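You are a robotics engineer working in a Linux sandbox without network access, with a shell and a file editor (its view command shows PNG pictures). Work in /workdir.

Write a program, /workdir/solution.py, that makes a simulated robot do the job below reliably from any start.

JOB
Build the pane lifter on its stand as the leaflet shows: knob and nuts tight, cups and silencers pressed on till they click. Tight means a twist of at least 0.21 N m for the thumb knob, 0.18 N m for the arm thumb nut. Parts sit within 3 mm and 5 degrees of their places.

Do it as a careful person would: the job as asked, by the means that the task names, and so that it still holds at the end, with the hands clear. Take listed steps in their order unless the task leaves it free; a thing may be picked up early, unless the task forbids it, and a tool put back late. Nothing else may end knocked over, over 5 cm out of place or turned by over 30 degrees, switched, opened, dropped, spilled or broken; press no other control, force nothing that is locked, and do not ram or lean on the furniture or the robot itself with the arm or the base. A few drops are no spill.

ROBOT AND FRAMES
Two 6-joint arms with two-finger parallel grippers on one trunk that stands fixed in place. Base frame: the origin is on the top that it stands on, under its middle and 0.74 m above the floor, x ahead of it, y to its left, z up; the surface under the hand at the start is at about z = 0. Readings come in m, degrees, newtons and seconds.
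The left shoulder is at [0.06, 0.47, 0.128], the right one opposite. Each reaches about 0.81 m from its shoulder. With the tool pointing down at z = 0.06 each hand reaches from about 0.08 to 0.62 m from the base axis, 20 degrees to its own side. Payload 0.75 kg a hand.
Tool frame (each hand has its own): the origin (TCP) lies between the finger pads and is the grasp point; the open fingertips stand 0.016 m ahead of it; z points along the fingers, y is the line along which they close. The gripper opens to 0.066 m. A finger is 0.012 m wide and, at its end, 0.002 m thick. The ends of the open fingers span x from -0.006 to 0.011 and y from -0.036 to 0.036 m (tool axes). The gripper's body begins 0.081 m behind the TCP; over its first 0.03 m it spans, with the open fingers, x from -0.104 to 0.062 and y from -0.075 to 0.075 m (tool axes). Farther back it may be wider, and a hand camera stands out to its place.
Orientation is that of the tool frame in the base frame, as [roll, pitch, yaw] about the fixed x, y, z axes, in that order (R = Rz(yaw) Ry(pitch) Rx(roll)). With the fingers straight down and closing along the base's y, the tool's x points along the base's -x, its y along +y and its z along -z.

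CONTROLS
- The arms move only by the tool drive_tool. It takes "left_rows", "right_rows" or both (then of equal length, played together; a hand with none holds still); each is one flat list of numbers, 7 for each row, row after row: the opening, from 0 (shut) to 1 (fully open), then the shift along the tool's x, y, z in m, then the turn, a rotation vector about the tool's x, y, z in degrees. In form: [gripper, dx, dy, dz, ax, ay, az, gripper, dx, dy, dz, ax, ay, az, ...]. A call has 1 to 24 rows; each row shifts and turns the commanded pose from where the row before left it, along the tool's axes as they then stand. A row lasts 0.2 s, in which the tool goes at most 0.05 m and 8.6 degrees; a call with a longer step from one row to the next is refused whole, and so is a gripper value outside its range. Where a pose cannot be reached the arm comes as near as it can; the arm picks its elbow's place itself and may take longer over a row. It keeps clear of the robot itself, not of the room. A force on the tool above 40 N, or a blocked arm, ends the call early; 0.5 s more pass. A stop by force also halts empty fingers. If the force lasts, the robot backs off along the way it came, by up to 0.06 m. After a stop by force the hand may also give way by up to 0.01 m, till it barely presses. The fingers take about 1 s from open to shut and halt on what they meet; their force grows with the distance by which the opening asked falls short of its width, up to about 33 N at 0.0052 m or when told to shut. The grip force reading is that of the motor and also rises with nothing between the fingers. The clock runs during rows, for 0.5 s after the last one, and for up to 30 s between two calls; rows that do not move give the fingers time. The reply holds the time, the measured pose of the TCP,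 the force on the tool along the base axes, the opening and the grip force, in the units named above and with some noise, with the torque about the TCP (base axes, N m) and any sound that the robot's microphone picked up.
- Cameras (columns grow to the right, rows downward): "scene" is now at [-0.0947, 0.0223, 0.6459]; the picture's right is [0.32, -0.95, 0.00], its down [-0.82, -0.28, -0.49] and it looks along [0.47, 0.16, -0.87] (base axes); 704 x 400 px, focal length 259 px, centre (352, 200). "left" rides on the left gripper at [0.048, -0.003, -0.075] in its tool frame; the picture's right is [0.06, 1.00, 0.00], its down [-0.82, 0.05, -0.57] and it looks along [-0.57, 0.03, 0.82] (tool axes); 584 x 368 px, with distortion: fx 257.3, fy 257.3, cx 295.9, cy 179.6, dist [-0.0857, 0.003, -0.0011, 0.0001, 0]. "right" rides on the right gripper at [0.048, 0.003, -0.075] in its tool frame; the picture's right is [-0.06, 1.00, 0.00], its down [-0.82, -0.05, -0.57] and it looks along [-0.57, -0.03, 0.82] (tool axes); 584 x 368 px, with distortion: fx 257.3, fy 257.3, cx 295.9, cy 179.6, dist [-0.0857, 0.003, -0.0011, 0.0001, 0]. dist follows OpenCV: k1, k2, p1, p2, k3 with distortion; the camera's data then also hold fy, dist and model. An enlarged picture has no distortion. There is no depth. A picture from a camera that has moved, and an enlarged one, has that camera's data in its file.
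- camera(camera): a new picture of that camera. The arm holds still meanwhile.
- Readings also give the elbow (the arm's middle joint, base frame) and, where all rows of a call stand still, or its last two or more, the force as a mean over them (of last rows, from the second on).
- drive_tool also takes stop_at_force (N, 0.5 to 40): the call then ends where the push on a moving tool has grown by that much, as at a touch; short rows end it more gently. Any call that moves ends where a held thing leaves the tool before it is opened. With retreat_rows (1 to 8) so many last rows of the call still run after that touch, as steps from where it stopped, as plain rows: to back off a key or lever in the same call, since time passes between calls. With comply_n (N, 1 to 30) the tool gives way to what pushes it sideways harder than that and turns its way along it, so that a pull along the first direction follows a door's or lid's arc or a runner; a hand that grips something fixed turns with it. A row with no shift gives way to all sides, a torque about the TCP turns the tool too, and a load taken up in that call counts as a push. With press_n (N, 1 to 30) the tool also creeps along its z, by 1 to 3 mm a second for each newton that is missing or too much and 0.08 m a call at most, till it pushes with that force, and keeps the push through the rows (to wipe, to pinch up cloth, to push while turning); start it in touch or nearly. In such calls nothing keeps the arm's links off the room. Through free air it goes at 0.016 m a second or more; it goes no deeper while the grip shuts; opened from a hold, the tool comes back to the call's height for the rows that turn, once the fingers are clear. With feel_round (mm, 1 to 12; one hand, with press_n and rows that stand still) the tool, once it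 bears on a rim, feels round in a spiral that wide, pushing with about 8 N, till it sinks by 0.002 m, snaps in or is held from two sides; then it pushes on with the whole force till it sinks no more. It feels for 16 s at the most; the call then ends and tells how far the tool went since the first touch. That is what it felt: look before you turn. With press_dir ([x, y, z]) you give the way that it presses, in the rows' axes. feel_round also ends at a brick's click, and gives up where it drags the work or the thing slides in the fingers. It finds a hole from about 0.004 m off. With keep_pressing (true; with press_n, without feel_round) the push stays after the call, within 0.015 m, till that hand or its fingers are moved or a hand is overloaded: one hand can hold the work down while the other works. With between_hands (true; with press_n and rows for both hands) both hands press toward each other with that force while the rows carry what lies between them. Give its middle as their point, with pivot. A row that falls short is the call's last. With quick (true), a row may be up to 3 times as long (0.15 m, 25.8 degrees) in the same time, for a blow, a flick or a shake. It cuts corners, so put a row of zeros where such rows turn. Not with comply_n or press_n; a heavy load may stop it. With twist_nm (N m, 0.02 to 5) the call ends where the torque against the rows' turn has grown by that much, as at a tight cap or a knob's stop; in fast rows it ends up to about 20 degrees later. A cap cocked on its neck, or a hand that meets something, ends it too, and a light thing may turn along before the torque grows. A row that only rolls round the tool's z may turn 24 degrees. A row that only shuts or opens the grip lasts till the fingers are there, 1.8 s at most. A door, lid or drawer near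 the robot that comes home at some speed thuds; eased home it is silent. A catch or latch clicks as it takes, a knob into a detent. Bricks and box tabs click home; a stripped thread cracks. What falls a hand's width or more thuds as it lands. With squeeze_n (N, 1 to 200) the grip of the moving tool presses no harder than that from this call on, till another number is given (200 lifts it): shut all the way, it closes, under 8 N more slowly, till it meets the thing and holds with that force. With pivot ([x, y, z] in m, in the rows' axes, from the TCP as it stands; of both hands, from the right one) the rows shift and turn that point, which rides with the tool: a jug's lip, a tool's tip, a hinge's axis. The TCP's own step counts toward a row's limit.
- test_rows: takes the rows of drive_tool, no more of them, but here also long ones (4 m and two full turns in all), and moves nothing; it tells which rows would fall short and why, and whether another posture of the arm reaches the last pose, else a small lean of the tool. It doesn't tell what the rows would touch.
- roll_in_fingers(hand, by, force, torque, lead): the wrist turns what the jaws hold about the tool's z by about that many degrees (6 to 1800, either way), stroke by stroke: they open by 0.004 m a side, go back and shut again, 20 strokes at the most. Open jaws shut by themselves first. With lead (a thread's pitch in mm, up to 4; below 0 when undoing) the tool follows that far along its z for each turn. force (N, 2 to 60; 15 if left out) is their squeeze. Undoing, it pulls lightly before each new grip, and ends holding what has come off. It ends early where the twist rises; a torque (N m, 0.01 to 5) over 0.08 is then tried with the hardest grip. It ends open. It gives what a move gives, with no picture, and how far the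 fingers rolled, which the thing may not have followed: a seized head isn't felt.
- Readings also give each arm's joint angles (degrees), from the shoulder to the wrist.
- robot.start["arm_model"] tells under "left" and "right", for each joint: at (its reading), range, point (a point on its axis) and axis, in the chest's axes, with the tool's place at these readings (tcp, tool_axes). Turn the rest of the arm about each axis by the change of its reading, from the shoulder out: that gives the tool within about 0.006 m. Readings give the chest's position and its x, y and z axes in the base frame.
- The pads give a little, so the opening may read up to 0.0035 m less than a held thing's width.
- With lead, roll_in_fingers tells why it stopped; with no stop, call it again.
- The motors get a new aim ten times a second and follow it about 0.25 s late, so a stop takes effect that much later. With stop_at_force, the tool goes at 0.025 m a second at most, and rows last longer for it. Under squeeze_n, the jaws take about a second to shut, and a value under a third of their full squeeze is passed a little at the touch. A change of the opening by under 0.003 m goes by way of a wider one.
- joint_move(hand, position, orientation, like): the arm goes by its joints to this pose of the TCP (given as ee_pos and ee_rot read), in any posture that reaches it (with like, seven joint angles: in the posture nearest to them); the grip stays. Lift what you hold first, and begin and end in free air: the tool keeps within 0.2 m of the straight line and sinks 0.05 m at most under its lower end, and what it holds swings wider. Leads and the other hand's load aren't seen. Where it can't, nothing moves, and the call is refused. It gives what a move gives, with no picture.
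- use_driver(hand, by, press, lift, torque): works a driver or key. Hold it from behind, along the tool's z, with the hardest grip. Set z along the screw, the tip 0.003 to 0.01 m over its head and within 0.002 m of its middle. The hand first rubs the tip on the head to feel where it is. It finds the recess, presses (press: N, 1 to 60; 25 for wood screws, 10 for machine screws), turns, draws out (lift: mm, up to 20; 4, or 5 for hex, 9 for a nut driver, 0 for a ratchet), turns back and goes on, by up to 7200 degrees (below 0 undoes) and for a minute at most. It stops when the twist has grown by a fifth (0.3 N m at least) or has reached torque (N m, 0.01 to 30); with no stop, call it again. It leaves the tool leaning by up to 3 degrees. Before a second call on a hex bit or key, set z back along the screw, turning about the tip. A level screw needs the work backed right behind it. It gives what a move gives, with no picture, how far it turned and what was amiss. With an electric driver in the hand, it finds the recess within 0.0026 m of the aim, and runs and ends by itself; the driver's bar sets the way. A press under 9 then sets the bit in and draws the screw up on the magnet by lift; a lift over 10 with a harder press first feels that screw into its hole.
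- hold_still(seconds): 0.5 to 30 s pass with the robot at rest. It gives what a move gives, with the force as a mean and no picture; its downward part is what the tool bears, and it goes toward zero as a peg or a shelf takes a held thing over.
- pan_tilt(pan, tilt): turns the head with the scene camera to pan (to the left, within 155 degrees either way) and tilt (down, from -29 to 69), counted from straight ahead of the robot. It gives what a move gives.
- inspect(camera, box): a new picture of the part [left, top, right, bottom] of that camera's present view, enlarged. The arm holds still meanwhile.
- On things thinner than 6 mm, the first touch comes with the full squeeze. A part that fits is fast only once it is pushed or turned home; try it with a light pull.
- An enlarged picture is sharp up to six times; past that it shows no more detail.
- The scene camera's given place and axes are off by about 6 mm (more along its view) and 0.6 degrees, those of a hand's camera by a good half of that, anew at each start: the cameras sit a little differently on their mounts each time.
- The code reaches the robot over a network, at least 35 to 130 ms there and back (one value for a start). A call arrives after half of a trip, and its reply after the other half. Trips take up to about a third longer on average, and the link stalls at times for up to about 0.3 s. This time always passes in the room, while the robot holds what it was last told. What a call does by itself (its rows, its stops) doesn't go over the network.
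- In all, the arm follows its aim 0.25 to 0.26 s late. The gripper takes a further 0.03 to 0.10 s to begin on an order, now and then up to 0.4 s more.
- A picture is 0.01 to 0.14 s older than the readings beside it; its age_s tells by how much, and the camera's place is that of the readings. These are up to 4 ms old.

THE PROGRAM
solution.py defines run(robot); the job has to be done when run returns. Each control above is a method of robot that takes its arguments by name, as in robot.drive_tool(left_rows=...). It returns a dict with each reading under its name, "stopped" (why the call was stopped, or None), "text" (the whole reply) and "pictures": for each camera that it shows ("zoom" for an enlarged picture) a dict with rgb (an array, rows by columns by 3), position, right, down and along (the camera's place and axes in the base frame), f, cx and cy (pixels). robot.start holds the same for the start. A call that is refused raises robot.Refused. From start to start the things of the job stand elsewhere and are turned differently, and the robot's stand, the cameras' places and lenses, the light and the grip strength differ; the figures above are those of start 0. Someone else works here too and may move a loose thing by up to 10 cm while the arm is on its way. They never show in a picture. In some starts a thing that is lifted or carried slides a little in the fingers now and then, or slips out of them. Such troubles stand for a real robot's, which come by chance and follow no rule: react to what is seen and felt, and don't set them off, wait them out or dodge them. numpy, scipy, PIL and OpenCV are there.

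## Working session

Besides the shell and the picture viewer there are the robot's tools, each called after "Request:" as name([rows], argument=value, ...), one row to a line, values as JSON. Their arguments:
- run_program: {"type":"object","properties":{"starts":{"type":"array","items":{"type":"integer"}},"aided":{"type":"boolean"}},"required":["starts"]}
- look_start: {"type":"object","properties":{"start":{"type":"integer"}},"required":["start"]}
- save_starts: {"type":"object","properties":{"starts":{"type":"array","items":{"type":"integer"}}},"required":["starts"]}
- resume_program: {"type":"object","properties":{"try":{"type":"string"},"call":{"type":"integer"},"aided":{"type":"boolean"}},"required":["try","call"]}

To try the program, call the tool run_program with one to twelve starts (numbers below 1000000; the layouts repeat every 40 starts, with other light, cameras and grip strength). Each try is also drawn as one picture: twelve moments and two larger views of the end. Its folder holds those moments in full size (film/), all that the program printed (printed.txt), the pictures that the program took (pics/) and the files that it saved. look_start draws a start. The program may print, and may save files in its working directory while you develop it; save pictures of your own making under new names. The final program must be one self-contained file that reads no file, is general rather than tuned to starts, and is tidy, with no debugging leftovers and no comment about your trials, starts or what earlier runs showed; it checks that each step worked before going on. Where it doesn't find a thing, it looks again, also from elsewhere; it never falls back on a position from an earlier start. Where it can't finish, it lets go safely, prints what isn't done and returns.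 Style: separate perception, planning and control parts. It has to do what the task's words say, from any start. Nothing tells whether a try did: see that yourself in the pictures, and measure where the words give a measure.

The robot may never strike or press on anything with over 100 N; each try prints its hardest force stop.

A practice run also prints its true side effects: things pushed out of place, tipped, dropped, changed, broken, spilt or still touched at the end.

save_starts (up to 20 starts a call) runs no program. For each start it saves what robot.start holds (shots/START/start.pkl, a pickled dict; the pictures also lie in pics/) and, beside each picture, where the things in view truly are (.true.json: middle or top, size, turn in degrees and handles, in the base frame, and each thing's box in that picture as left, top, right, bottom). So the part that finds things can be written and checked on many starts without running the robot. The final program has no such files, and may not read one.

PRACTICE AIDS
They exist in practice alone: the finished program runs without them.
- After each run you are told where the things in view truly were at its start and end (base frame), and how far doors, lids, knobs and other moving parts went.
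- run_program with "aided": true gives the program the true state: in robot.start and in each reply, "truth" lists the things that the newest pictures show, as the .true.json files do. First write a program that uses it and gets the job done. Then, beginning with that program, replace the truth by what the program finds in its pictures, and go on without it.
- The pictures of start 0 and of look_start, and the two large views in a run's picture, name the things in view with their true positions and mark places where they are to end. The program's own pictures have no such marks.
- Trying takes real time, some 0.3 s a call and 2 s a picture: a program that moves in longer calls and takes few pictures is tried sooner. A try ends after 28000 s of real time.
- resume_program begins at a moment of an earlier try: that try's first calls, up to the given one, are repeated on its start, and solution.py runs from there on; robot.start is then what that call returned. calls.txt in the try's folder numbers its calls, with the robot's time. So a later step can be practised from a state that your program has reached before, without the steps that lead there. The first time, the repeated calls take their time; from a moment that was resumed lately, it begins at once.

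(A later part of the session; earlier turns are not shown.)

```bash
cd /workdir; cat parts/a_geom.py parts/b_models.py
```

```text
"""Builds the pane lifter on its stand with two arms.

Geometry and models come first, then perception (World), planning (Planner), control (Hand) and the job (Job).
Lengths are in metres and angles in radians, unless a comment says otherwise.
"""
import math
from dataclasses import dataclass, field
from functools import cached_property, lru_cache, partial

import cv2
import numpy as np
from scipy.spatial import ConvexHull, cKDTree
from scipy.spatial.transform import Rotation

MM = 0.001
DEGREE = math.pi / 180
UP = np.array([0.0, 0.0, 1.0])


# ======================================================================================
# Rigid motions
# ======================================================================================

def turn(vector):
    return cv2.Rodrigues(np.array(vector, float))[0]


def turn_vector(matrix):
    sine = np.array([matrix[2, 1] - matrix[1, 2], matrix[0, 2] - matrix[2, 0], matrix[1, 0] - matrix[0, 1]]) / 2
    angle = math.atan2(math.hypot(*sine), (matrix.trace() - 1) / 2)
    return sine / np.sinc(angle / math.pi) if angle < 3 else Rotation.from_matrix(matrix).as_rotvec()


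def frame(position=(0.0, 0.0, 0.0), axes=None):
    pose = np.eye(4)
    pose[:3, 3] = position
    if axes is not None:
        pose[:3, :3] = axes
    return pose


def about_y(angle):
    cos, sin = math.cos(angle), math.sin(angle)
    return np.array([[cos, 0, sin], [0, 1, 0], [-sin, 0, cos]])


def about_z(angle):
    cos, sin = math.cos(angle), math.sin(angle)
    return np.array([[cos, -sin, 0], [sin, cos, 0], [0, 0, 1]])


def flat(x, y, z=0.0, yaw=0.0):
    return frame((x, y, z), about_z(yaw))


def downward(yaw, lean=0.0):
    """The axes of a tool that points down with its x away from a heading, then leans toward that heading."""
    return about_z(yaw) @ about_y(math.pi - lean)


def inverse(pose):
    return frame(-pose[:3, :3].T @ pose[:3, 3], pose[:3, :3].T)


def apply(pose, points):
    return np.asarray(points, float) @ pose[:3, :3].T + pose[:3, 3]


def nudge(step):
    """A pose from three shifts and a rotation vector."""
    return frame(step[:3], turn(step[3:]))


def difference(start, end):
    """The step, in the axes of start, that leads to end."""
    change = inverse(start) @ end
    return np.r_[change[:3, 3], turn_vector(change[:3, :3])]


def adjoint(pose):
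    """Carries a small step from the axes of pose into the axes around it."""
    x, y, z = pose[:3, 3]
    result = np.zeros((6, 6))
    result[:3, :3] = result[3:, 3:] = pose[:3, :3]
    result[:3, 3:] = np.array([[0, -z, y], [z, 0, -x], [-y, x, 0]]) @ pose[:3, :3]
    return result


def shifted(pose, shift):
    return frame(pose[:3, 3] + shift, pose[:3, :3])


def turned(pose, rotation, point):
    """The pose turned by a rotation matrix about a point."""
    return frame(point - rotation @ point, rotation) @ pose


def heading(pose):
    return math.atan2(pose[1, 0], pose[0, 0])


def tilt(pose):
    return math.acos(np.clip(pose[2, 2], -1, 1))


def scatter(shift, spin, point=(0.0, 0.0, 0.0)):
    """The covariance of a pose that may shift (mm, per axis) and turn about a point (degrees, per axis)."""
    spread = adjoint(frame(point)) * np.r_[np.ones(3) * shift * MM, np.ones(3) * spin * DEGREE]
    return spread @ spread.T


def wrap(angle, period=2 * np.pi):
    return (angle + period / 2) % period - period / 2


def unit(vectors):
    return vectors / np.maximum(np.linalg.norm(vectors, axis=-1, keepdims=True), 1e-12)


# ======================================================================================
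# Shapes
# ======================================================================================

class Solid:
    """A convex piece, kept as corner points and bounding planes."""

    def __init__(self, corners):
        self.corners = np.array(corners, float)
        planes = np.unique(ConvexHull(self.corners).equations.round(7), axis=0)
        self.normals, self.offsets = planes[:, :3], planes[:, 3]
        self.middle = (self.corners.min(0) + self.corners.max(0)) / 2

    def skin(self, spacing):
        """Points that cover the surface, no farther apart than the spacing."""
        points = []
        for a, b, c in self.corners[ConvexHull(self.corners).simplices]:
            count = math.ceil(max(np.linalg.norm([b - a, c - a, c - b], axis=1)) / spacing * 2)
            i, j = np.triu_indices(count + 1)
            points.append(a + (np.outer(i, b - a) + np.outer(count - j, c - a)) / count)
        points = np.vstack(points)
        kept = np.unique(np.round(points / spacing), axis=0, return_index=True)[1]
        return np.vstack([self.corners, points[kept]])

    def hides(self, eye, rays, margin):
        """Which rays from the eye pass through this piece."""
        slope = self.normals @ rays.T
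        slope[slope == 0] = 1e-12
        crossing = (margin - self.normals @ eye - self.offsets)[:, None] / slope
        return np.where(slope < 0, crossing, 0).max(0) < np.where(slope > 0, crossing, 1).min(0)


def grazes(rays, balls):
    """Which rays from the origin (columns) pass through which balls (rows), each given as x, y, z and radius."""
    dots, lengths = balls[:, :3] @ rays.T, (rays * rays).sum(1)
    along = np.clip(dots / lengths, 0, 1)
    return along * (2 * dots - along * lengths) > (balls ** 2 @ (1, 1, 1, -1))[:, None]


def spread_out(counts):
    """For so many samples on each of several edges: the edge of each sample, and how far along it lies (0 to 1)."""
    counts = counts.astype(int)
    edge = np.repeat(np.arange(len(counts)), counts)
    return edge, (np.arange(len(edge)) - (np.cumsum(counts) - counts)[edge] + 0.5) / counts[edge]


def ball_around(points):
    middle = (points.min(0) + points.max(0)) / 2
    return np.r_[middle, np.linalg.norm(points - middle, axis=1).max() + 1 * MM]


class Shape:
    """Convex pieces with the edges that a camera can find on them. Sizes are given in mm."""

    def __init__(self):
        self.solids, self.lines, self.rings, self.cones = [], [], [], []

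    def line(self, start, end):
        self.lines.append((np.array(start, float) * MM, np.array(end, float) * MM))
        return self

    def outline(self, corners):
        for start, end in zip(corners, corners[1:] + corners[:1]):
            self.line(start, end)
        return self

    def ring(self, x, y, z, radius):
        self.rings.append(np.array([x, y, z, radius]) * MM)
        return self

    def hull(self, corners):
        self.solids.append(Solid(np.array(corners, float) * MM))
        return self

    def box(self, x0, x1, y0, y1, z0, z1, foot=True):
        plan = [(x0, y0), (x1, y0), (x1, y1), (x0, y1)]
        for z in (z0, z1) if foot else (z1,):
            self.outline([(x, y, z) for x, y in plan])
        return self.hull([(x, y, z) for x, y in plan for z in (z0, z1)])

    def cone(self, x, y, z0, z1, r0, r1=None, rims=(True, True), sides=True):
        r1 = r0 if r1 is None else r1
        angles = np.linspace(0, 2 * np.pi, 20, endpoint=False)
        for z, radius, seen in ((z0, r0, rims[0]), (z1, r1, rims[1])):
            if seen:
                self.ring(x, y, z, radius)
        if sides:
            self.cones.append(np.array([x, y, z0, z1, r0, r1]) * MM)
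        return self.hull([(x + r * np.cos(a), y + r * np.sin(a), z) for z, r in ((z0, r0), (z1, r1)) for a in angles])

    @cached_property
    def corners(self):
        return np.vstack([solid.corners for solid in self.solids])

    @cached_property
    def ball(self):
        return ball_around(self.corners)

    @cached_property
    def balls(self):
        return np.array([ball_around(solid.corners) for solid in self.solids])

    def skin(self, spacing):
        return np.vstack([solid.skin(spacing) for solid in self.solids])

    def distance(self, points, far):
        """How far the nearest of the points lies outside the shape, at most `far`."""
        points = points[np.all((points > self.corners.min(0) - far) & (points < self.corners.max(0) + far), axis=1)]
        return min((points @ solid.normals.T + solid.offsets).max(1).min(initial=far) for solid in self.solids)

    def hides(self, eye, points, margin):
        """Which of the points the shape, grown by a margin, hides from the eye."""
        rays, hidden = points - eye, np.zeros(len(points), bool)
        for solid, near in zip(self.solids, grazes(rays, self.balls - np.append(eye, 0))):
            near &= ~hidden
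            if near.any():
                hidden[near] = solid.hides(eye, rays[near], margin)
        return hidden

    def contours(self, eye):
        """The straight edges, and the lines along which the round sides turn away from the eye."""
        lines = list(self.lines)
        for x, y, z0, z1, r0, r1 in self.cones:
            cosine = (r0 + (r1 - r0) * (eye[2] - z0) / (z1 - z0)) / max(math.hypot(eye[0] - x, eye[1] - y), 1e-9)
            for side in (-1, 1) if abs(cosine) < 1 else ():
                angle = math.atan2(eye[1] - y, eye[0] - x) + side * math.acos(cosine)
                lines.append([(x + r * math.cos(angle), y + r * math.sin(angle), z) for z, r in ((z0, r0), (z1, r1))])
        return np.array(lines).reshape(-1, 2, 3)

    def edges(self, eye, pitch):
        """Points on the edges seen from the eye, about pitch radians apart, and the edges' directions."""
        starts, ends = self.contours(eye).transpose(1, 0, 2)
        line, share = spread_out(np.minimum(np.linalg.norm(unit(ends - eye) - unit(starts - eye), axis=1) / pitch, 60))
        rings = np.array(self.rings).reshape(-1, 4)
        counts = np.minimum(2 * np.pi * rings[:, 3] / np.linalg.norm(rings[:, :3] - eye, axis=1) / pitch, 72)
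        ring, turns = spread_out(counts * (counts >= 5))
        cos, sin = np.cos(2 * np.pi * turns), np.sin(2 * np.pi * turns)
        points = np.vstack([starts[line] + share[:, None] * (ends - starts)[line],
                            rings[ring, :3] + rings[ring, 3:] * np.array([cos, sin, 0 * cos]).T])
        tangents = np.vstack([unit(ends - starts)[line], np.array([-sin, cos, 0 * cos]).T])
        shown = ~self.hides(eye, points, -0.03 * MM)
        return points[shown], tangents[shown]


class Group:
    """Several shapes, each with its pose, whose edges are sought together."""

    def __init__(self, members):
        self.members = members

    def edges(self, eye, pitch):
        edges = [(pose, *shape.edges(apply(inverse(pose), eye), pitch)) for shape, pose in self.members]
        return (np.vstack([apply(pose, points) for pose, points, _ in edges]),
                np.vstack([tangents @ pose[:3, :3].T for pose, _, tangents in edges]))
# ======================================================================================
# Models of the parts, the furniture and the gripper (mm, z up from the underside)
# ======================================================================================

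@dataclass(eq=False)
class Kind:
    name: str
    shape: Shape
    colour: str
    painted: int                     # so many of the shape's first solids have that colour
    shade: tuple = (-9.0, 9.0)       # range of its brightness, as a logarithm of the table's
    count: int = 0                   # so many belong to the lifter
    is_round: bool = False
    grip_height: float = 0.0         # where on its axis the fingers hold it
    bite: float = 0.0                # how far the fingertips go past that point
    grip_width: float = 0.0
    pad: float = 3.5                 # where along the tool's x the pads hold it
    weight: float = 0.0              # in newtons, where it matters
    rests: dict = field(default_factory=lambda: {"upright": np.eye(4)})

    def __post_init__(self):
        self.middle = np.mean([solid.middle for solid in self.shape.solids[:self.painted]], axis=0)
        self.radius = np.linalg.norm(self.shape.corners - self.middle, axis=1).max()
        self.grip_point = UP * self.grip_height * MM
        self.width = self.grip_width * MM
        self.span = 2 * self.shape.corners[:, 1].max()
        self.skin = self.shape.skin(5 * MM if self.count else max(6 * MM, self.radius / 11))
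        inside = np.vstack([solid.middle + 0.6 * (solid.skin(self.radius / 3) - solid.middle)
                            for solid in self.shape.solids[:self.painted]])
        self.core = inside[::len(inside) // 60 + 1]

    def may_rest(self, **turns):
        """Adds other ways to lie on the table, each a rotation vector in degrees."""
        for name, vector in turns.items():
            pose = frame(axes=turn(np.radians(vector)))
            foot = apply(pose, self.middle) * (1, 1, 0) + UP * apply(pose, self.shape.corners)[:, 2].min()
            self.rests[name] = shifted(pose, -foot)
        return self


def stand_shape():
    shape = Shape().box(-59.8, 59.8, -74.8, 74.8, 0, 6.9)
    shape.outline([(-54, -40.6, 6.9), (-39.3, -40.6, 6.9), (-39.3, 40.6, 6.9), (-54, 40.6, 6.9)])
    shape.cone(0, 0, 6.9, 34, 20, rims=(False, False), sides=False).cone(0, 0, 34, 49.4, 34)
    shape.cone(0, 0, 49.4, 95.5, 3.6, rims=(False, False))
    for side in (-1, 1):
        shape.cone(0, 22 * side, 49.4, 64, 2.4, rims=(False, False))
        for end in (-1, 1):
            shape.ring(47.4 * end, 62.5 * side, 8.3, 4.8).ring(47.4 * end, 62.5 * side, 8.3, 2)
    return shape


def beam_shape():
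    shape = Shape().box(-117.8, 117.8, -16, 16, 0, 11.7).ring(0, 0, 11.7, 4.45)
    for end in (-1, 1):
        shape.ring(22 * end, 0, 11.7, 2.9).cone(STUD * end, 0, 11.7, 36, 2.7, rims=(False, True))
        for near, far in ((78, 84.5), (111.4, 117.8)):
            shape.box(near * end, far * end, -16, 16, 11.7, 15.3, foot=False)
    return shape


def ejector_shape():
    shape = Shape().box(-52.9, 52.9, -15.9, 15.9, 0, 22).ring(0, 0, 22, 4.4)
    for end in (-1, 1):
        shape.ring(22.1 * end, 0, 22, 2.95).ring(PORT * end, 0, 22, 4.17)
    return shape


def cross_arm_shape():
    shape = Shape().box(-72.9, 72.9, -12, 12, 0, 11.5).ring(0, 0, 11.5, 3.3)
    for end in (-1, 1):
        shape.cone(POST * end, 0, 11.5, 14.8, 8.9, sides=False).cone(POST * end, 0, 14.8, 50, 3.85, rims=(False, True))
    return shape


def thumb_shape(radius, height, hub, neck, bore):
    shape = Shape().cone(0, 0, neck, height, radius).cone(0, 0, 0, neck, hub, rims=(True, False))
    return shape.ring(0, 0, height, bore).ring(0, 0, 0, bore)


def silencer_shape():
    shape = Shape().cone(0, 0, 9.2, 30, 7.9, rims=(True, False)).cone(0, 0, 0, 9.2, 3.9, rims=(True, False))
    return shape.cone(0, 0, 30, 31, 7.9, 6.9, rims=(True, False), sides=False)


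def cup_shape():
    shape = Shape().cone(0, 0, 19.5, 29.5, 10.4, 19.8, rims=(False, False))
    shape.cone(0, 0, 29.5, 31, 19.8, rims=(False, True), sides=False)
    shape.cone(0, 0, 14.6, 19.5, 14.2, 10.4, rims=(True, False)).cone(0, 0, 12, 14.6, 10.4, 14.2, rims=(False, False))
    return shape.cone(0, 0, 0, 12, 9.9, rims=(True, False)).ring(0, 0, 0, 4.2)


def leaflet_shape():
    """A sheet that leans back from its foot on the y axis, cut in strips so that each has a height of its own."""
    shape = Shape().outline([(0, -210, 0), (0, 210, 0), (135, 210, 265), (135, -210, 265)])
    for low in np.arange(8) / 8:
        shape.hull([(135 * s + x, y, 265 * s) for s in (low, low + 1 / 8) for y in (-210, 210) for x in (0, 6)])
    return shape.hull([(135, y, z) for y in (-200, 200) for z in (0, 255)] + [(195, y, 0) for y in (-200, 200)])


@lru_cache(maxsize=32)
def finger_shape(width):
    """Both fingers in the tool frame; each section is (z, x from, x to, y from, y to), y counted from the opening."""
    sections = [(15, -0.4, 9.3, 0, 2), (-25, -15.5, 17.4, 4.2, 19.3), (-47, -25, 28, 6.5, 27), (-81, -27, 28, 8, 28)]
    shape, half = Shape(), width / MM / 2
    for side in (-1, 1):
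        for pair in zip(sections, sections[1:]):
            shape.hull([(x, side * (half + y), z) for z, *span in pair for x in span[:2] for y in span[2:]])
        shape.line((9.3, side * half, 15), (-0.4, side * half, 15))
        shape.line((-0.4, side * half, 15), (-22.7, side * (half + 6.3), -45))
        shape.line((9.3, side * (half + 2), 15), (17.4, side * (half + 19.3), -25))
    return shape


STUD, PORT, POST = 97.8, 41.2, 60.0      # mm from the middle: the beam's studs, the ejector's ports, an arm's posts
BLACK, METAL, WHITE = (-9.0, -0.75), (-0.9, 0.5), (-0.3, 9.0)
FLIP = {"inverted": (0, 180, 0)}

STAND = Kind("stand", stand_shape(), "neutral", 1, BLACK)
LEAFLET = Kind("leaflet", leaflet_shape(), "neutral", 8, WHITE)
HOLDER = Kind("holder", Shape().box(-45, 45, -15, 15, 0, 12), "neutral", 1, BLACK)
BEAM = Kind("main beam", beam_shape(), "neutral", 1, METAL, 1, False, 6, 3.5, 32, weight=1.5)
EJECTOR = Kind("ejector", ejector_shape(), "blue", 1, count=1, grip_height=10, bite=4, grip_width=32, weight=1.0)
CROSS_ARM = Kind("cross arm", cross_arm_shape(), "red", 1, count=2, grip_height=8, bite=2, grip_width=24, weight=0.7)
KNOB = Kind("thumb knob", thumb_shape(15.8, 19, 10, 7.6, 4.1), "neutral", 1, BLACK, 1, True, 12, 3, 30.5, 1.5)
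NUT = Kind("thumb nut", thumb_shape(13, 16, 9, 6.9, 3.25), "neutral", 1, METAL, 2, True, 11, 3, 24.5, 1.5)
SILENCER = Kind("silencer", silencer_shape(), "neutral", 1, WHITE, 2, True, 17, 3, 15.5)
SLEEVE = Kind("sleeve", Shape().cone(0, 0, 0, 24, 8.85).ring(0, 0, 24, 4.4).ring(0, 0, 0, 4.4), "yellow", 1,
              count=4, is_round=True, grip_height=12, bite=3, grip_width=17)
CUP = Kind("suction cup", cup_shape(), "neutral", 4, BLACK, 4, True, 30, 20, 34.5)

KNOB.may_rest(lying=(0, 52, 0), edge=(0, 90, 0), **FLIP)
NUT.may_rest(lying=(0, 60, 0), edge=(0, 90, 0), **FLIP)
SILENCER.may_rest(lying=(0, 90, 0), **FLIP)
SLEEVE.may_rest(lying=(0, 90, 0))
CUP.may_rest(lying=(0, 71, 0), **FLIP)
EJECTOR.may_rest(lying=(90, 0, 0))
CROSS_ARM.may_rest(lying=(90, 0, 0))
BEAM.may_rest(lying=(90, 0, 0))
KINDS = (STAND, HOLDER, BEAM, EJECTOR, CROSS_ARM, KNOB, NUT, SILENCER, SLEEVE, CUP)

GRIPPER_BODY = (Shape().box(-28, 28, -75, 75, -106, -81).box(38, 62, -11, 11, -92, -70).box(28, 50, -11, 11, -106, -85)
                .box(-104, -28, -28, 28, -150, -102).box(-32, 28, -28, 28, -215, -106))
POLE = Kind("pole", Shape().cone(0, 0, 0, 16, 54).cone(0, 0, 16, 60, 42).hull(
    [(x + dx, dy, z) for x, z in ((0, 60), (-230, 400)) for dx in (-30, 30) for dy in (-30, 30)]), "neutral", 3)
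ARM_BASE = Kind("arm base", Shape().cone(0, 0, 0, 20, 108).cone(0, 0, 20, 82, 72).cone(0, 0, 82, 165, 58)
                .box(-200, -60, -52, 52, 0, 62), "neutral", 4)
FINGERTIP = 15 * MM                      # the fingertips stand so far ahead of the TCP
FULL_OPENING = 66 * MM


class Linkage:
    """The kinematics of one arm: waist, shoulder, elbow and a wrist whose three axes meet in a point."""

    MASSES = np.array([0.8, 0.3, 0.5, 0.7])      # upper arm, elbow, forearm and hand, in kg

    def __init__(self, model, chest):
        real = [0, 1, 3, 4, 5, 6]
        points = np.array(model["point"])[real] + chest
        self.shoulder = points[1]
        self.upper = np.linalg.norm(points[2] - points[1])
        self.fore = np.linalg.norm(points[4] - points[2])
        self.hand = np.linalg.norm(np.add(model["tcp"], chest) - points[4])
        upper = points[2] - points[1]
        self.crank = math.atan2(np.cross(UP, upper) @ model["axis"][1], upper[2]) - math.radians(model["at"][1])
        mirror = np.sign(model["axis"][0][2])
        self.signs = np.array([mirror, 1, 1, mirror, 1, mirror])
        self.low, self.high = np.radians(model["range"])[real].T

    def from_readings(self, degrees):
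        return np.radians(np.delete(degrees, 2)) * self.signs

    def refined(self, joints, pose):
        """The joint angles that agree best with rounded readings of themselves and of the tool's pose."""
        tool, points, axes = self.chain(joints)
        weights = np.r_[np.ones(3) / (0.06 * MM), np.ones(3) / (0.03 * DEGREE)]
        slopes = weights[:, None] * (adjoint(inverse(tool)) @ np.r_[np.cross(points, axes).T, axes.T])
        stiffness = slopes.T @ slopes + np.eye(6) / (0.03 * DEGREE) ** 2
        return joints + np.linalg.solve(stiffness, slopes.T @ (weights * difference(tool, pose)))

    def to_readings(self, joints):
        return np.insert(np.degrees(joints * self.signs), 2, 0.0).tolist()

    def chain(self, joints):
        """The tool's pose, and a point on each joint's axis with that axis."""
        waist = about_z(joints[0])
        elbow = self.shoulder + self.upper * waist @ about_y(joints[1] + self.crank)[:, 2]
        forearm = waist @ about_y(joints[1] + joints[2])
        wrist = elbow + self.fore * forearm[:, 2]
        hand = forearm @ about_z(joints[3]) @ about_y(joints[4])
        points = np.array([self.shoulder, self.shoulder, elbow, wrist, wrist, wrist])
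        axes = np.array([UP, waist[:, 1], waist[:, 1], forearm[:, 2], hand[:, 1], hand[:, 2]])
        return frame(wrist + self.hand * hand[:, 2], hand @ about_z(joints[5])), points, axes

    def forward(self, joints):
        return self.chain(joints)[0]

    def stretch(self, pose):
        """How far the wrist lies from the shoulder, as a share of the arm's length."""
        return np.linalg.norm(pose[:3, 3] - self.hand * pose[:3, 2] - self.shoulder) / (self.upper + self.fore)

    def inverse(self, pose):
        """The joint angles for a pose of the tool, elbow up, or None where it lies out of reach."""
        x, y, z = pose[:3, 3] - self.hand * pose[:3, 2] - self.shoulder
        span = math.hypot(x, y, z)
        cosine = (span ** 2 - self.upper ** 2 - self.fore ** 2) / (2 * self.upper * self.fore)
        if abs(cosine) >= 1:
            return None
        bend = math.acos(cosine)
        upper = math.acos(z / span) - math.atan2(self.fore * math.sin(bend), self.upper + self.fore * cosine)
        waist = math.atan2(y, x)
        rest = (about_z(waist) @ about_y(upper + bend)).T @ pose[:3, :3]
        return np.array([waist, upper - self.crank, bend + self.crank, math.atan2(rest[1, 2], rest[0, 2]),
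                         math.acos(np.clip(rest[2, 2], -1, 1)), math.atan2(rest[2, 1], -rest[2, 0])])

    def allows(self, joints, margin=0.0):
        return joints is not None and np.all(joints > self.low + margin) and np.all(joints < self.high - margin)

    def weight(self, joints):
        """The torque of the arm's own weight about each joint."""
        pose, points, axes = self.chain(joints)
        shoulder, elbow, wrist = points[0], points[2], points[3]
        places = np.array([(shoulder + elbow) / 2, (2 * elbow + wrist) / 3, (elbow + 4 * wrist) / 5,
                           (wrist + pose[:3, 3]) / 2])
        borne = np.array([[1, 1, 1, 1]] * 2 + [[0, 1, 1, 1]] + [[0, 0, 0, 1]] * 3) * self.MASSES
        lever = borne @ places - borne.sum(1)[:, None] * points
        return 9.81 * (lever[:, 0] * axes[:, 1] - lever[:, 1] * axes[:, 0])

    def pushing(self, joints, force):
        """The torque about each joint that pushes the tool down with a force."""
        pose, points, axes = self.chain(joints)
        return force * (np.cross(pose[:3, 3] - points, -UP) * axes).sum(1)
```

```bash
cd /workdir; cat parts/c_vision.py
```

```text
# ======================================================================================
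# Perception: one picture
# ======================================================================================

def camera_pose(picture):
    axes = np.c_[picture["right"], picture["down"], picture["along"]]
    return frame(picture["position"], Rotation.from_matrix(axes).as_matrix())


class View:
    """A picture freed of distortion, with its colours judged against the green of the table."""

    def __init__(self, picture):
        self.given_pose = camera_pose(picture)
        self.focal = picture["f"]
        self.centre = np.array([picture["cx"], picture["cy"]]) - 0.5
        self.size = np.array(picture["rgb"].shape[1::-1])
        self.rgb = self.undistorted(picture)
        smooth = cv2.GaussianBlur(self.rgb.astype(np.float32), (0, 0), 0.8)
        logs = np.log(smooth + 6)
        cast = (logs[..., 0] + logs[..., 2]) / 2 - logs[..., 1]
        warmth = (logs[..., 0] - logs[..., 2]) / 2
        shade = logs.mean(2)
        green = (cast < -0.13) & (cast > -0.4) & (np.abs(warmth) < 0.22) & (shade > 4.1)
        if green.sum() < 200:
            green = cast <= np.quantile(cast, 0.05)
        level = np.median(shade[green])
        cast, warmth, self.shade = cast - np.median(cast[green]), warmth - np.median(warmth[green]), shade - level
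        plain = np.abs(warmth) < 0.28
        self.colours = {"red": (warmth >= 0.28) & (cast > 0.3), "yellow": (warmth >= 0.28) & (cast < 0.15),
                        "blue": warmth <= -0.28, "neutral": plain & ((cast > 0.115) | (self.shade < -0.95))}
        self.table = (np.abs(warmth) < 0.11) & ~self.colours["neutral"]
        tones = np.sqrt(smooth * (160 / math.exp(level)) + 6)
        self.tones = (2 * tones - tones.mean(2, keepdims=True)).astype(np.float32)

    def undistorted(self, picture):
        if "dist" not in picture:
            return picture["rgb"]
        ideal = np.array([[self.focal, 0, self.centre[0]], [0, self.focal, self.centre[1]], [0, 0, 1]])
        lens = ideal.copy()
        lens[1, 1] = picture.get("fy", self.focal)
        maps = cv2.initUndistortRectifyMap(lens, np.array(picture["dist"], float), None, ideal,
                                           tuple(self.size.tolist()), cv2.CV_32FC1)
        return cv2.remap(picture["rgb"], *maps, cv2.INTER_CUBIC, borderMode=cv2.BORDER_REPLICATE)

    def project(self, points):
        return points[..., :2] / np.maximum(points[..., 2:], 4 * MM) * self.focal + self.centre

    def contains(self, points, border=3):
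        pixels = self.project(points)
        return (points[:, 2] > 20 * MM) & np.all((pixels > border) & (pixels < self.size - 1 - border), axis=1)

    def on_level(self, camera, pixels, height):
        """Where the sight lines through the pixels meet a level plane."""
        rays = np.c_[(np.atleast_2d(pixels) - self.centre) / self.focal, np.ones(np.size(pixels) // 2)] @ camera[:3, :3].T
        return camera[:3, 3] + rays * (height - camera[2, 3]) / np.minimum(rays[:, 2:], -0.05)

    def motion(self, pose, points):
        """How the pixels of a shape's points move with a small step of its pose."""
        seen = apply(pose, points)
        slopes = np.zeros((len(points), 2, 3))
        slopes[:, 0, 0] = slopes[:, 1, 1] = 1
        slopes[:, :, 2] = -seen[:, :2] / seen[:, 2:]
        slopes = slopes * (self.focal / seen[:, 2, None, None]) @ pose[:3, :3]
        return np.concatenate([slopes, np.cross(points[:, None], slopes)], axis=2)

    def paint(self, mask, solids, pose, corner=(0, 0)):
        """Fills the outline of the solids in a mask whose top left pixel is the given corner of the picture."""
        for solid in solids:
            points = apply(pose, solid.corners)
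            if points[:, 2].max() > 20 * MM:
                pixels = np.clip(self.project(points) - corner, -2e4, 2e4)
                cv2.fillConvexPoly(mask, cv2.convexHull(np.round(pixels * 8).astype(np.int32)), 1, shift=3)
        return mask

    def nearest_edges(self, pixels, normals, reach):
        """The distance along each normal to the likeliest edge within reach, and how clear that edge is."""
        steps = np.arange(-math.ceil(reach) - 1, math.ceil(reach) + 1.1, 0.5)
        across = pixels[:, None] + steps[:, None] * normals[:, None]
        profile = 0
        for side in (-1.2, 0, 1.2):
            grid = (across + side * normals[:, None, ::-1] * (-1, 1)).astype(np.float32)
            profile = profile + cv2.remap(self.tones, grid, None, cv2.INTER_CUBIC, borderMode=cv2.BORDER_REPLICATE) / 3
        slope, steps = np.linalg.norm(profile[:, 2:] - profile[:, :-2], axis=2), steps[1:-1]
        peaks = np.zeros(slope.shape, bool)
        peaks[:, 1:-1] = (slope[:, 1:-1] >= slope[:, 2:]) & (slope[:, 1:-1] > slope[:, :-2])
        merit = peaks * slope / (slope + 0.8) * np.exp(-(steps / reach) ** 2)
        best = np.clip(merit.argmax(1), 1, len(steps) - 2)
        before, top, after = (slope[np.arange(len(pixels)), best + k] for k in (-1, 0, 1))
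        offsets = steps[best] + 0.25 * np.clip((before - after) / np.minimum(before - 2 * top + after, -1e-6), -1, 1)
        return offsets, peaks.any(1) * np.clip((top - 0.15) / 0.6, 0, 1)

    def edge_maps(self, low, high, blur):
        """For eight directions, how near each pixel of a window is to an edge that faces that way."""
        window = self.tones[low[1]:high[1], low[0]:high[0]]
        dx, dy = (cv2.Sobel(window, cv2.CV_32F, *order) / 8 for order in ((1, 0), (0, 1)))
        xx, xy, yy = (dx * dx).sum(2), (dx * dy).sum(2), (dy * dy).sum(2)
        maps = []
        for angle in np.arange(8) * math.pi / 8:
            cos, sin = math.cos(angle), math.sin(angle)
            energy = np.maximum(cos * cos * xx + 2 * cos * sin * xy + sin * sin * yy, 0)
            strength = (energy / (energy + 0.15) * (energy / (xx + yy + 1e-9)) ** 4).astype(np.float32)
            maps.append(cv2.GaussianBlur(cv2.dilate(strength, np.ones((blur, blur), np.uint8)), (0, 0), blur / 3))
        return np.array(maps)


@dataclass
class Match:
    pose: np.ndarray          # of the shape, in the camera's frame
    information: np.ndarray   # how sharply the edges fix a step of that pose
    pull: tuple = (0,) * 6    # and how they still pull on it
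    quality: float = 1.0      # the share of the expected edge points that were found


class Matcher:
    """Lays a shape on a picture by its edges. Poses are in the camera's frame; screens are (shape, pose, margin)."""

    ENOUGH = 10

    def __init__(self, view, shape, screens=()):
        self.view, self.shape, self.screens = view, shape, screens
        self.balls = np.array([(*apply(pose, screen.ball[:3]), screen.ball[3]) for screen, pose, _ in screens]).reshape(-1, 4)

    def visible(self, pose, points):
        seen = apply(pose, points)
        shown = self.view.contains(seen)
        for (shape, place, margin), near in zip(self.screens, grazes(seen, self.balls).any(1)):
            if near and shown.any():
                back = inverse(place)
                shown[shown] = ~shape.hides(back[:3, 3], apply(back, seen[shown]), margin)
        return shown

    def samples(self, pose, spacing=3.5):
        """Edge points of the shape that should show, their pixels and the edges' normals in the picture."""
        points, tangents = self.shape.edges(inverse(pose)[:3, 3], spacing / self.view.focal)
        shown = self.visible(pose, points)
        points, tangents = points[shown], tangents[shown]
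        pixels = self.view.project(apply(pose, points))
        along = unit(self.view.project(apply(pose, points + 0.1 * MM * tangents)) - pixels)
        return points, pixels, along[:, ::-1] * (1, -1)

    def search(self, pose, covariance):
        """Tries a grid of poses along the three ways in which the outline may have moved most."""
        points, pixels, normals = self.samples(pose)
        if len(points) < self.ENOUGH:
            return None
        every = len(points) // 160 + 1
        points, pixels, normals = points[::every], pixels[::every], normals[::every]
        root = np.linalg.cholesky(covariance)
        motion = self.view.motion(pose, points).reshape(-1, 6) @ root
        _, spreads, ways = np.linalg.svd(motion, full_matrices=False)
        spreads, ways = spreads[:3] / math.sqrt(len(points)), ways[:3]
        if spreads[0] < 1.2:
            return pose
        step = max(1.5, np.prod(np.maximum(spreads, 1.5)) ** (1 / 3) / 4, spreads[0] / 16)
        axes = [np.arange(-int(3 * spread / step), int(3 * spread / step) + 1) * step / spread for spread in spreads]
        grid = np.stack(np.meshgrid(*axes), -1).reshape(-1, 3)
        grid = grid[(grid ** 2).sum(1) < 10]
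        moved = np.round(pixels.ravel() + grid @ ways @ motion.T).astype(np.int32).reshape(len(grid), -1, 2)
        moved = np.clip(moved, 0, self.view.size - 1)
        low, high = np.maximum(moved.min((0, 1)) - 4, 0), moved.max((0, 1)) + 5
        maps = self.view.edge_maps(low, high, round(step))
        facing = np.round(np.arctan2(normals[:, 1], normals[:, 0]) * 8 / math.pi).astype(int) % 8
        scores = maps[facing, moved[..., 1] - low[1], moved[..., 0] - low[0]].mean(1) - 0.006 * (grid ** 2).sum(1)
        return pose @ nudge(root @ (grid[scores.argmax()] @ ways))

    def fit(self, expected, covariance):
        """The best pose near the expected one, or None where too little of the shape shows."""
        pose = self.search(expected, covariance)
        if pose is None:
            return None
        prior = np.linalg.inv(covariance)
        moved = math.inf
        for reach in (3, 2, 2) if pose is expected else (5, 3, 2, 2):
            if moved > 1.5:
                points, first, normals = self.samples(pose)
                if len(points) < self.ENOUGH:
                    return None
            pixels = self.view.project(apply(pose, points))
            offsets, clarity = self.view.nearest_edges(pixels, normals, reach)
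            targets = pixels + normals * offsets[:, None]
            slopes = np.einsum("ni,nij->nj", normals, self.view.motion(pose, points))
            for _ in range(3):
                errors = ((targets - pixels) * normals).sum(1)
                weights = 3 / (1 + len(points) / 80) * clarity / (1 + (3 * errors / reach) ** 2) ** 2
                information = slopes.T @ (slopes * weights[:, None])
                pull = slopes.T @ (weights * errors)
                step = np.linalg.solve(information + prior, pull + prior @ difference(pose, expected))
                pose = pose @ nudge(step)
                pixels = self.view.project(apply(pose, points))
            moved = np.abs(pixels - first).max()
        quality = np.mean((np.abs(errors) < 1) & (clarity > 0.25))
        return Match(pose, information, pull - information @ step, quality)

    def share(self, mask, pose, points):
        """The share of the points that fall on a mask, or None where most of them are hidden."""
        shown = self.visible(pose, points)
        if shown.mean() < 0.3:
            return None
        columns, rows = np.round(self.view.project(apply(pose, points[shown]))).astype(int).T
        return mask[rows, columns].mean()


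@dataclass
class Sighting:
    kind: Kind
    rest: str
    pose: np.ndarray          # in the base frame
    score: float
    match: Match = None


class Finder:
    """Finds things that lie on the table: patches of colour are compared with each kind's outline, then its edges."""

    SURE, LIKELY = 1.33, 1.05

    def __init__(self, view, camera, screens):
        self.view, self.camera, self.screens = view, camera, screens
        self.to_camera = inverse(camera)
        self.taken = np.zeros(view.size[::-1], np.uint8)
        for shape, pose, _ in screens:
            view.paint(self.taken, shape.solids, pose)

    def masks(self):
        """The masks of each colour. Dark things are also taken alone, and parted where they only touch."""
        free = cv2.dilate(self.taken, np.ones((3, 3), np.uint8)) == 0
        neutral, dark = self.view.colours["neutral"], self.view.shade < -0.6
        pixel = self.camera[2, 3] / self.view.focal / max(-self.camera[2, 2], 0.5)
        masks = [(colour, mask, 0) for colour, mask in self.view.colours.items()]
        masks += [("neutral", neutral & ~dark, 0), ("neutral", neutral & dark, 0), ("neutral", neutral & dark, 20 * MM),
                  ("yellow", self.view.colours["yellow"], 12 * MM)]
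        for colour, mask, neck in masks:
            disc = cv2.getStructuringElement(cv2.MORPH_ELLIPSE, (int(np.clip(neck / pixel / 2, 1, 20)) * 2 + 1,) * 2)
            yield colour, cv2.morphologyEx((mask & free).astype(np.uint8), cv2.MORPH_OPEN, disc)

    def patches(self):
        """Connected patches of one colour with table around them, as (colour, corner, mask)."""
        for colour, mask in self.masks():
            _, labels, boxes, _ = cv2.connectedComponentsWithStats(mask)
            for label, (left, top, width, height, area) in enumerate(boxes[1:], 1):
                low, high = np.array([left, top]), np.array([left + width, top + height])
                if area < 40 or low.min() < 1 or np.any(high >= self.view.size):
                    continue
                border = max(width, height) // 2 + 4
                low, high = np.maximum(low - border, 0), high + border
                window = np.s_[low[1]:high[1], low[0]:high[0]]
                patch = (labels[window] == label).astype(np.uint8)
                cv2.drawContours(patch, cv2.findContours(patch, cv2.RETR_EXTERNAL, cv2.CHAIN_APPROX_SIMPLE)[0], -1, 1, -1)
                around = cv2.dilate(patch, np.ones((9, 9), np.uint8)) > patch
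                if self.view.table[window][around].mean() > 0.3 and self.taken[window][patch > 0].mean() < 0.5:
                    yield colour, low, patch

    def overlap(self, kind, pose, corner, patch):
        """How well the kind's outline covers the patch. Its bare metal may mirror the table, so that does not count."""
        pose = self.to_camera @ pose
        painted = self.view.paint(np.zeros_like(patch), kind.shape.solids[:kind.painted], pose, corner)
        bare = self.view.paint(np.zeros_like(patch), kind.shape.solids[kind.painted:], pose, corner) & patch
        return ((painted | bare) & patch).sum() / (painted | patch).sum()

    def best_outline(self, kind, rest, corner, patch):
        """The place and turn in which the kind, resting that way, covers the patch best."""
        pixels = np.argwhere(patch)[:, ::-1] + corner
        middle = apply(kind.rests[rest], kind.middle)
        spots = self.view.on_level(self.camera, pixels[::len(pixels) // 200 + 1], middle[2])
        size = math.sqrt(len(pixels)) / self.view.focal * np.linalg.norm(spots.mean(0) - self.camera[:3, 3])
        if not 0.4 < size / kind.radius < 2.6:
            return None
        way = np.linalg.eigh(np.cov(spots[:, :2].T))[1][:, 1]
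        upright = abs(kind.rests[rest][2, 2]) > 0.99
        turns = np.arange(1 if upright and kind.is_round else 6 if upright else 12) * math.pi / 6
        turns = turns + math.atan2(way[1], way[0])
        if kind is STAND:
            turns = wrap(turns, math.pi)      # its label faces the robot
        poses = [flat(*spots.mean(0)[:2], 0, yaw) @ kind.rests[rest] for yaw in turns]
        return max((Sighting(kind, rest, pose, self.overlap(kind, pose, corner, patch)) for pose in poses),
                   key=lambda sighting: sighting.score)

    def confirm(self, sighting, corner, patch):
        """Fits the sighting's edges and scores it by outline, edges and brightness."""
        kind = sighting.kind
        pixel = np.linalg.norm(sighting.pose[:3, 3] - self.camera[:3, 3]) / self.view.focal / MM
        slack = pixel + 0.06 * kind.radius / MM
        covariance = table_scatter(kind.rests[sighting.rest], (slack, slack, 0.3), (0.5, 0.5, 6))
        sighting.match = Matcher(self.view, kind.shape, self.screens).fit(self.to_camera @ sighting.pose, covariance)
        if sighting.match is None:
            sighting.score = 0
            return sighting
        sighting.pose = self.camera @ sighting.match.pose
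        sighting.score = (sighting.match.quality + 0.6 * self.overlap(kind, sighting.pose, corner, patch)
                          + 0.12 * (sighting.rest == "upright"))
        return sighting

    def name(self, kinds, corner, patch):
        """The best sighting for a patch. Other rests are tried only where nothing upright fits it well."""
        shade = np.median(self.view.shade[tuple((np.argwhere(patch) + corner[::-1]).T)])
        kinds = [kind for kind in kinds if kind.shade[0] - 0.15 < shade < kind.shade[1] + 0.15]
        best = Sighting(None, None, None, 0.0)
        for upright in (True, False):
            guesses = [self.best_outline(kind, rest, corner, patch)
                       for kind in kinds for rest in kind.rests if (rest == "upright") == upright]
            guesses = sorted((guess for guess in guesses if guess and guess.score > 0.45), key=lambda guess: -guess.score)
            best = max([best] + [self.confirm(guess, corner, patch) for guess in guesses[:6]], key=lambda one: one.score)
            if best.score > self.SURE:
                break
        return best

    def find(self, kinds, wanted):
        """Sightings of the given kinds whose places pass the test `wanted`."""
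        found, unsure = [], []

        def claim(sighting):
            outline = self.view.paint(np.zeros_like(self.taken), sighting.kind.shape.solids, sighting.match.pose)
            if self.taken[outline > 0].mean() < 0.4:
                self.taken |= outline
                found.append(sighting)

        for colour, corner, patch in self.patches():
            if wanted(self.view.on_level(self.camera, np.argwhere(patch).mean(0)[::-1] + corner, 10 * MM)[0]):
                sighting = self.name([kind for kind in kinds if kind.colour == colour], corner, patch)
                if sighting.score > self.SURE:
                    claim(sighting)
                elif sighting.score > self.LIKELY:
                    unsure.append(sighting)
        for sighting in sorted(unsure, key=lambda one: -one.score):
            claim(sighting)
        return found

    def find_leaflet(self):
        """Tries places for the leaflet's foot, which has paper above it and table before and beside it."""
        along = np.linspace(-0.195, 0.195, 12)
        on_paper = [(0.006, y, 0.012) for y in along] + [(0.015, y, 0.03) for y in (-0.2, 0.2)] * 2
        on_table = [(-0.012, y, 0) for y in along] + [(x, y, 0) for x in (0.005, 0.015, 0.025) for y in (-0.23, 0.23)]
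        paper = self.view.colours["neutral"] & (self.view.shade > -0.2)
        places = np.mgrid[0.2:0.8:0.01, -0.45:0.45:0.01, 0:1].reshape(3, -1).T
        best = Sighting(LEAFLET, "upright", np.eye(4), 0.0)
        for yaw in np.arange(-24, 25, 3) * DEGREE:
            votes = []
            for marks, mask in ((on_paper, paper), (on_table, self.view.table)):
                pixels = self.view.project(apply(self.to_camera, places[:, None] + apply(flat(0, 0, 0, yaw), marks)))
                pixels = np.clip(np.round(pixels).astype(int), 0, self.view.size - 1)
                votes.append(mask[pixels[..., 1], pixels[..., 0]].mean(1))
            scores = votes[0] * votes[1]
            if scores.max() > best.score:
                best.pose, best.score = flat(*places[scores.argmax()], yaw), scores.max()
        if best.score > 0.6:
            covariance = scatter(np.array([8, 8, 0.5]), np.array([0.5, 3, 2]))
            best.match = Matcher(self.view, LEAFLET.shape, self.screens).fit(self.to_camera @ best.pose, covariance)
        if best.match is None:
            return None
        best.pose = self.camera @ best.match.pose
        return best


def table_scatter(rest, shift, spin):
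    """The covariance, in its own axes, of a thing that rests that way and may shift and turn in the table's axes."""
    back = adjoint(inverse(rest))
    return back @ scatter(np.array(shift), np.array(spin)) @ back.T
```

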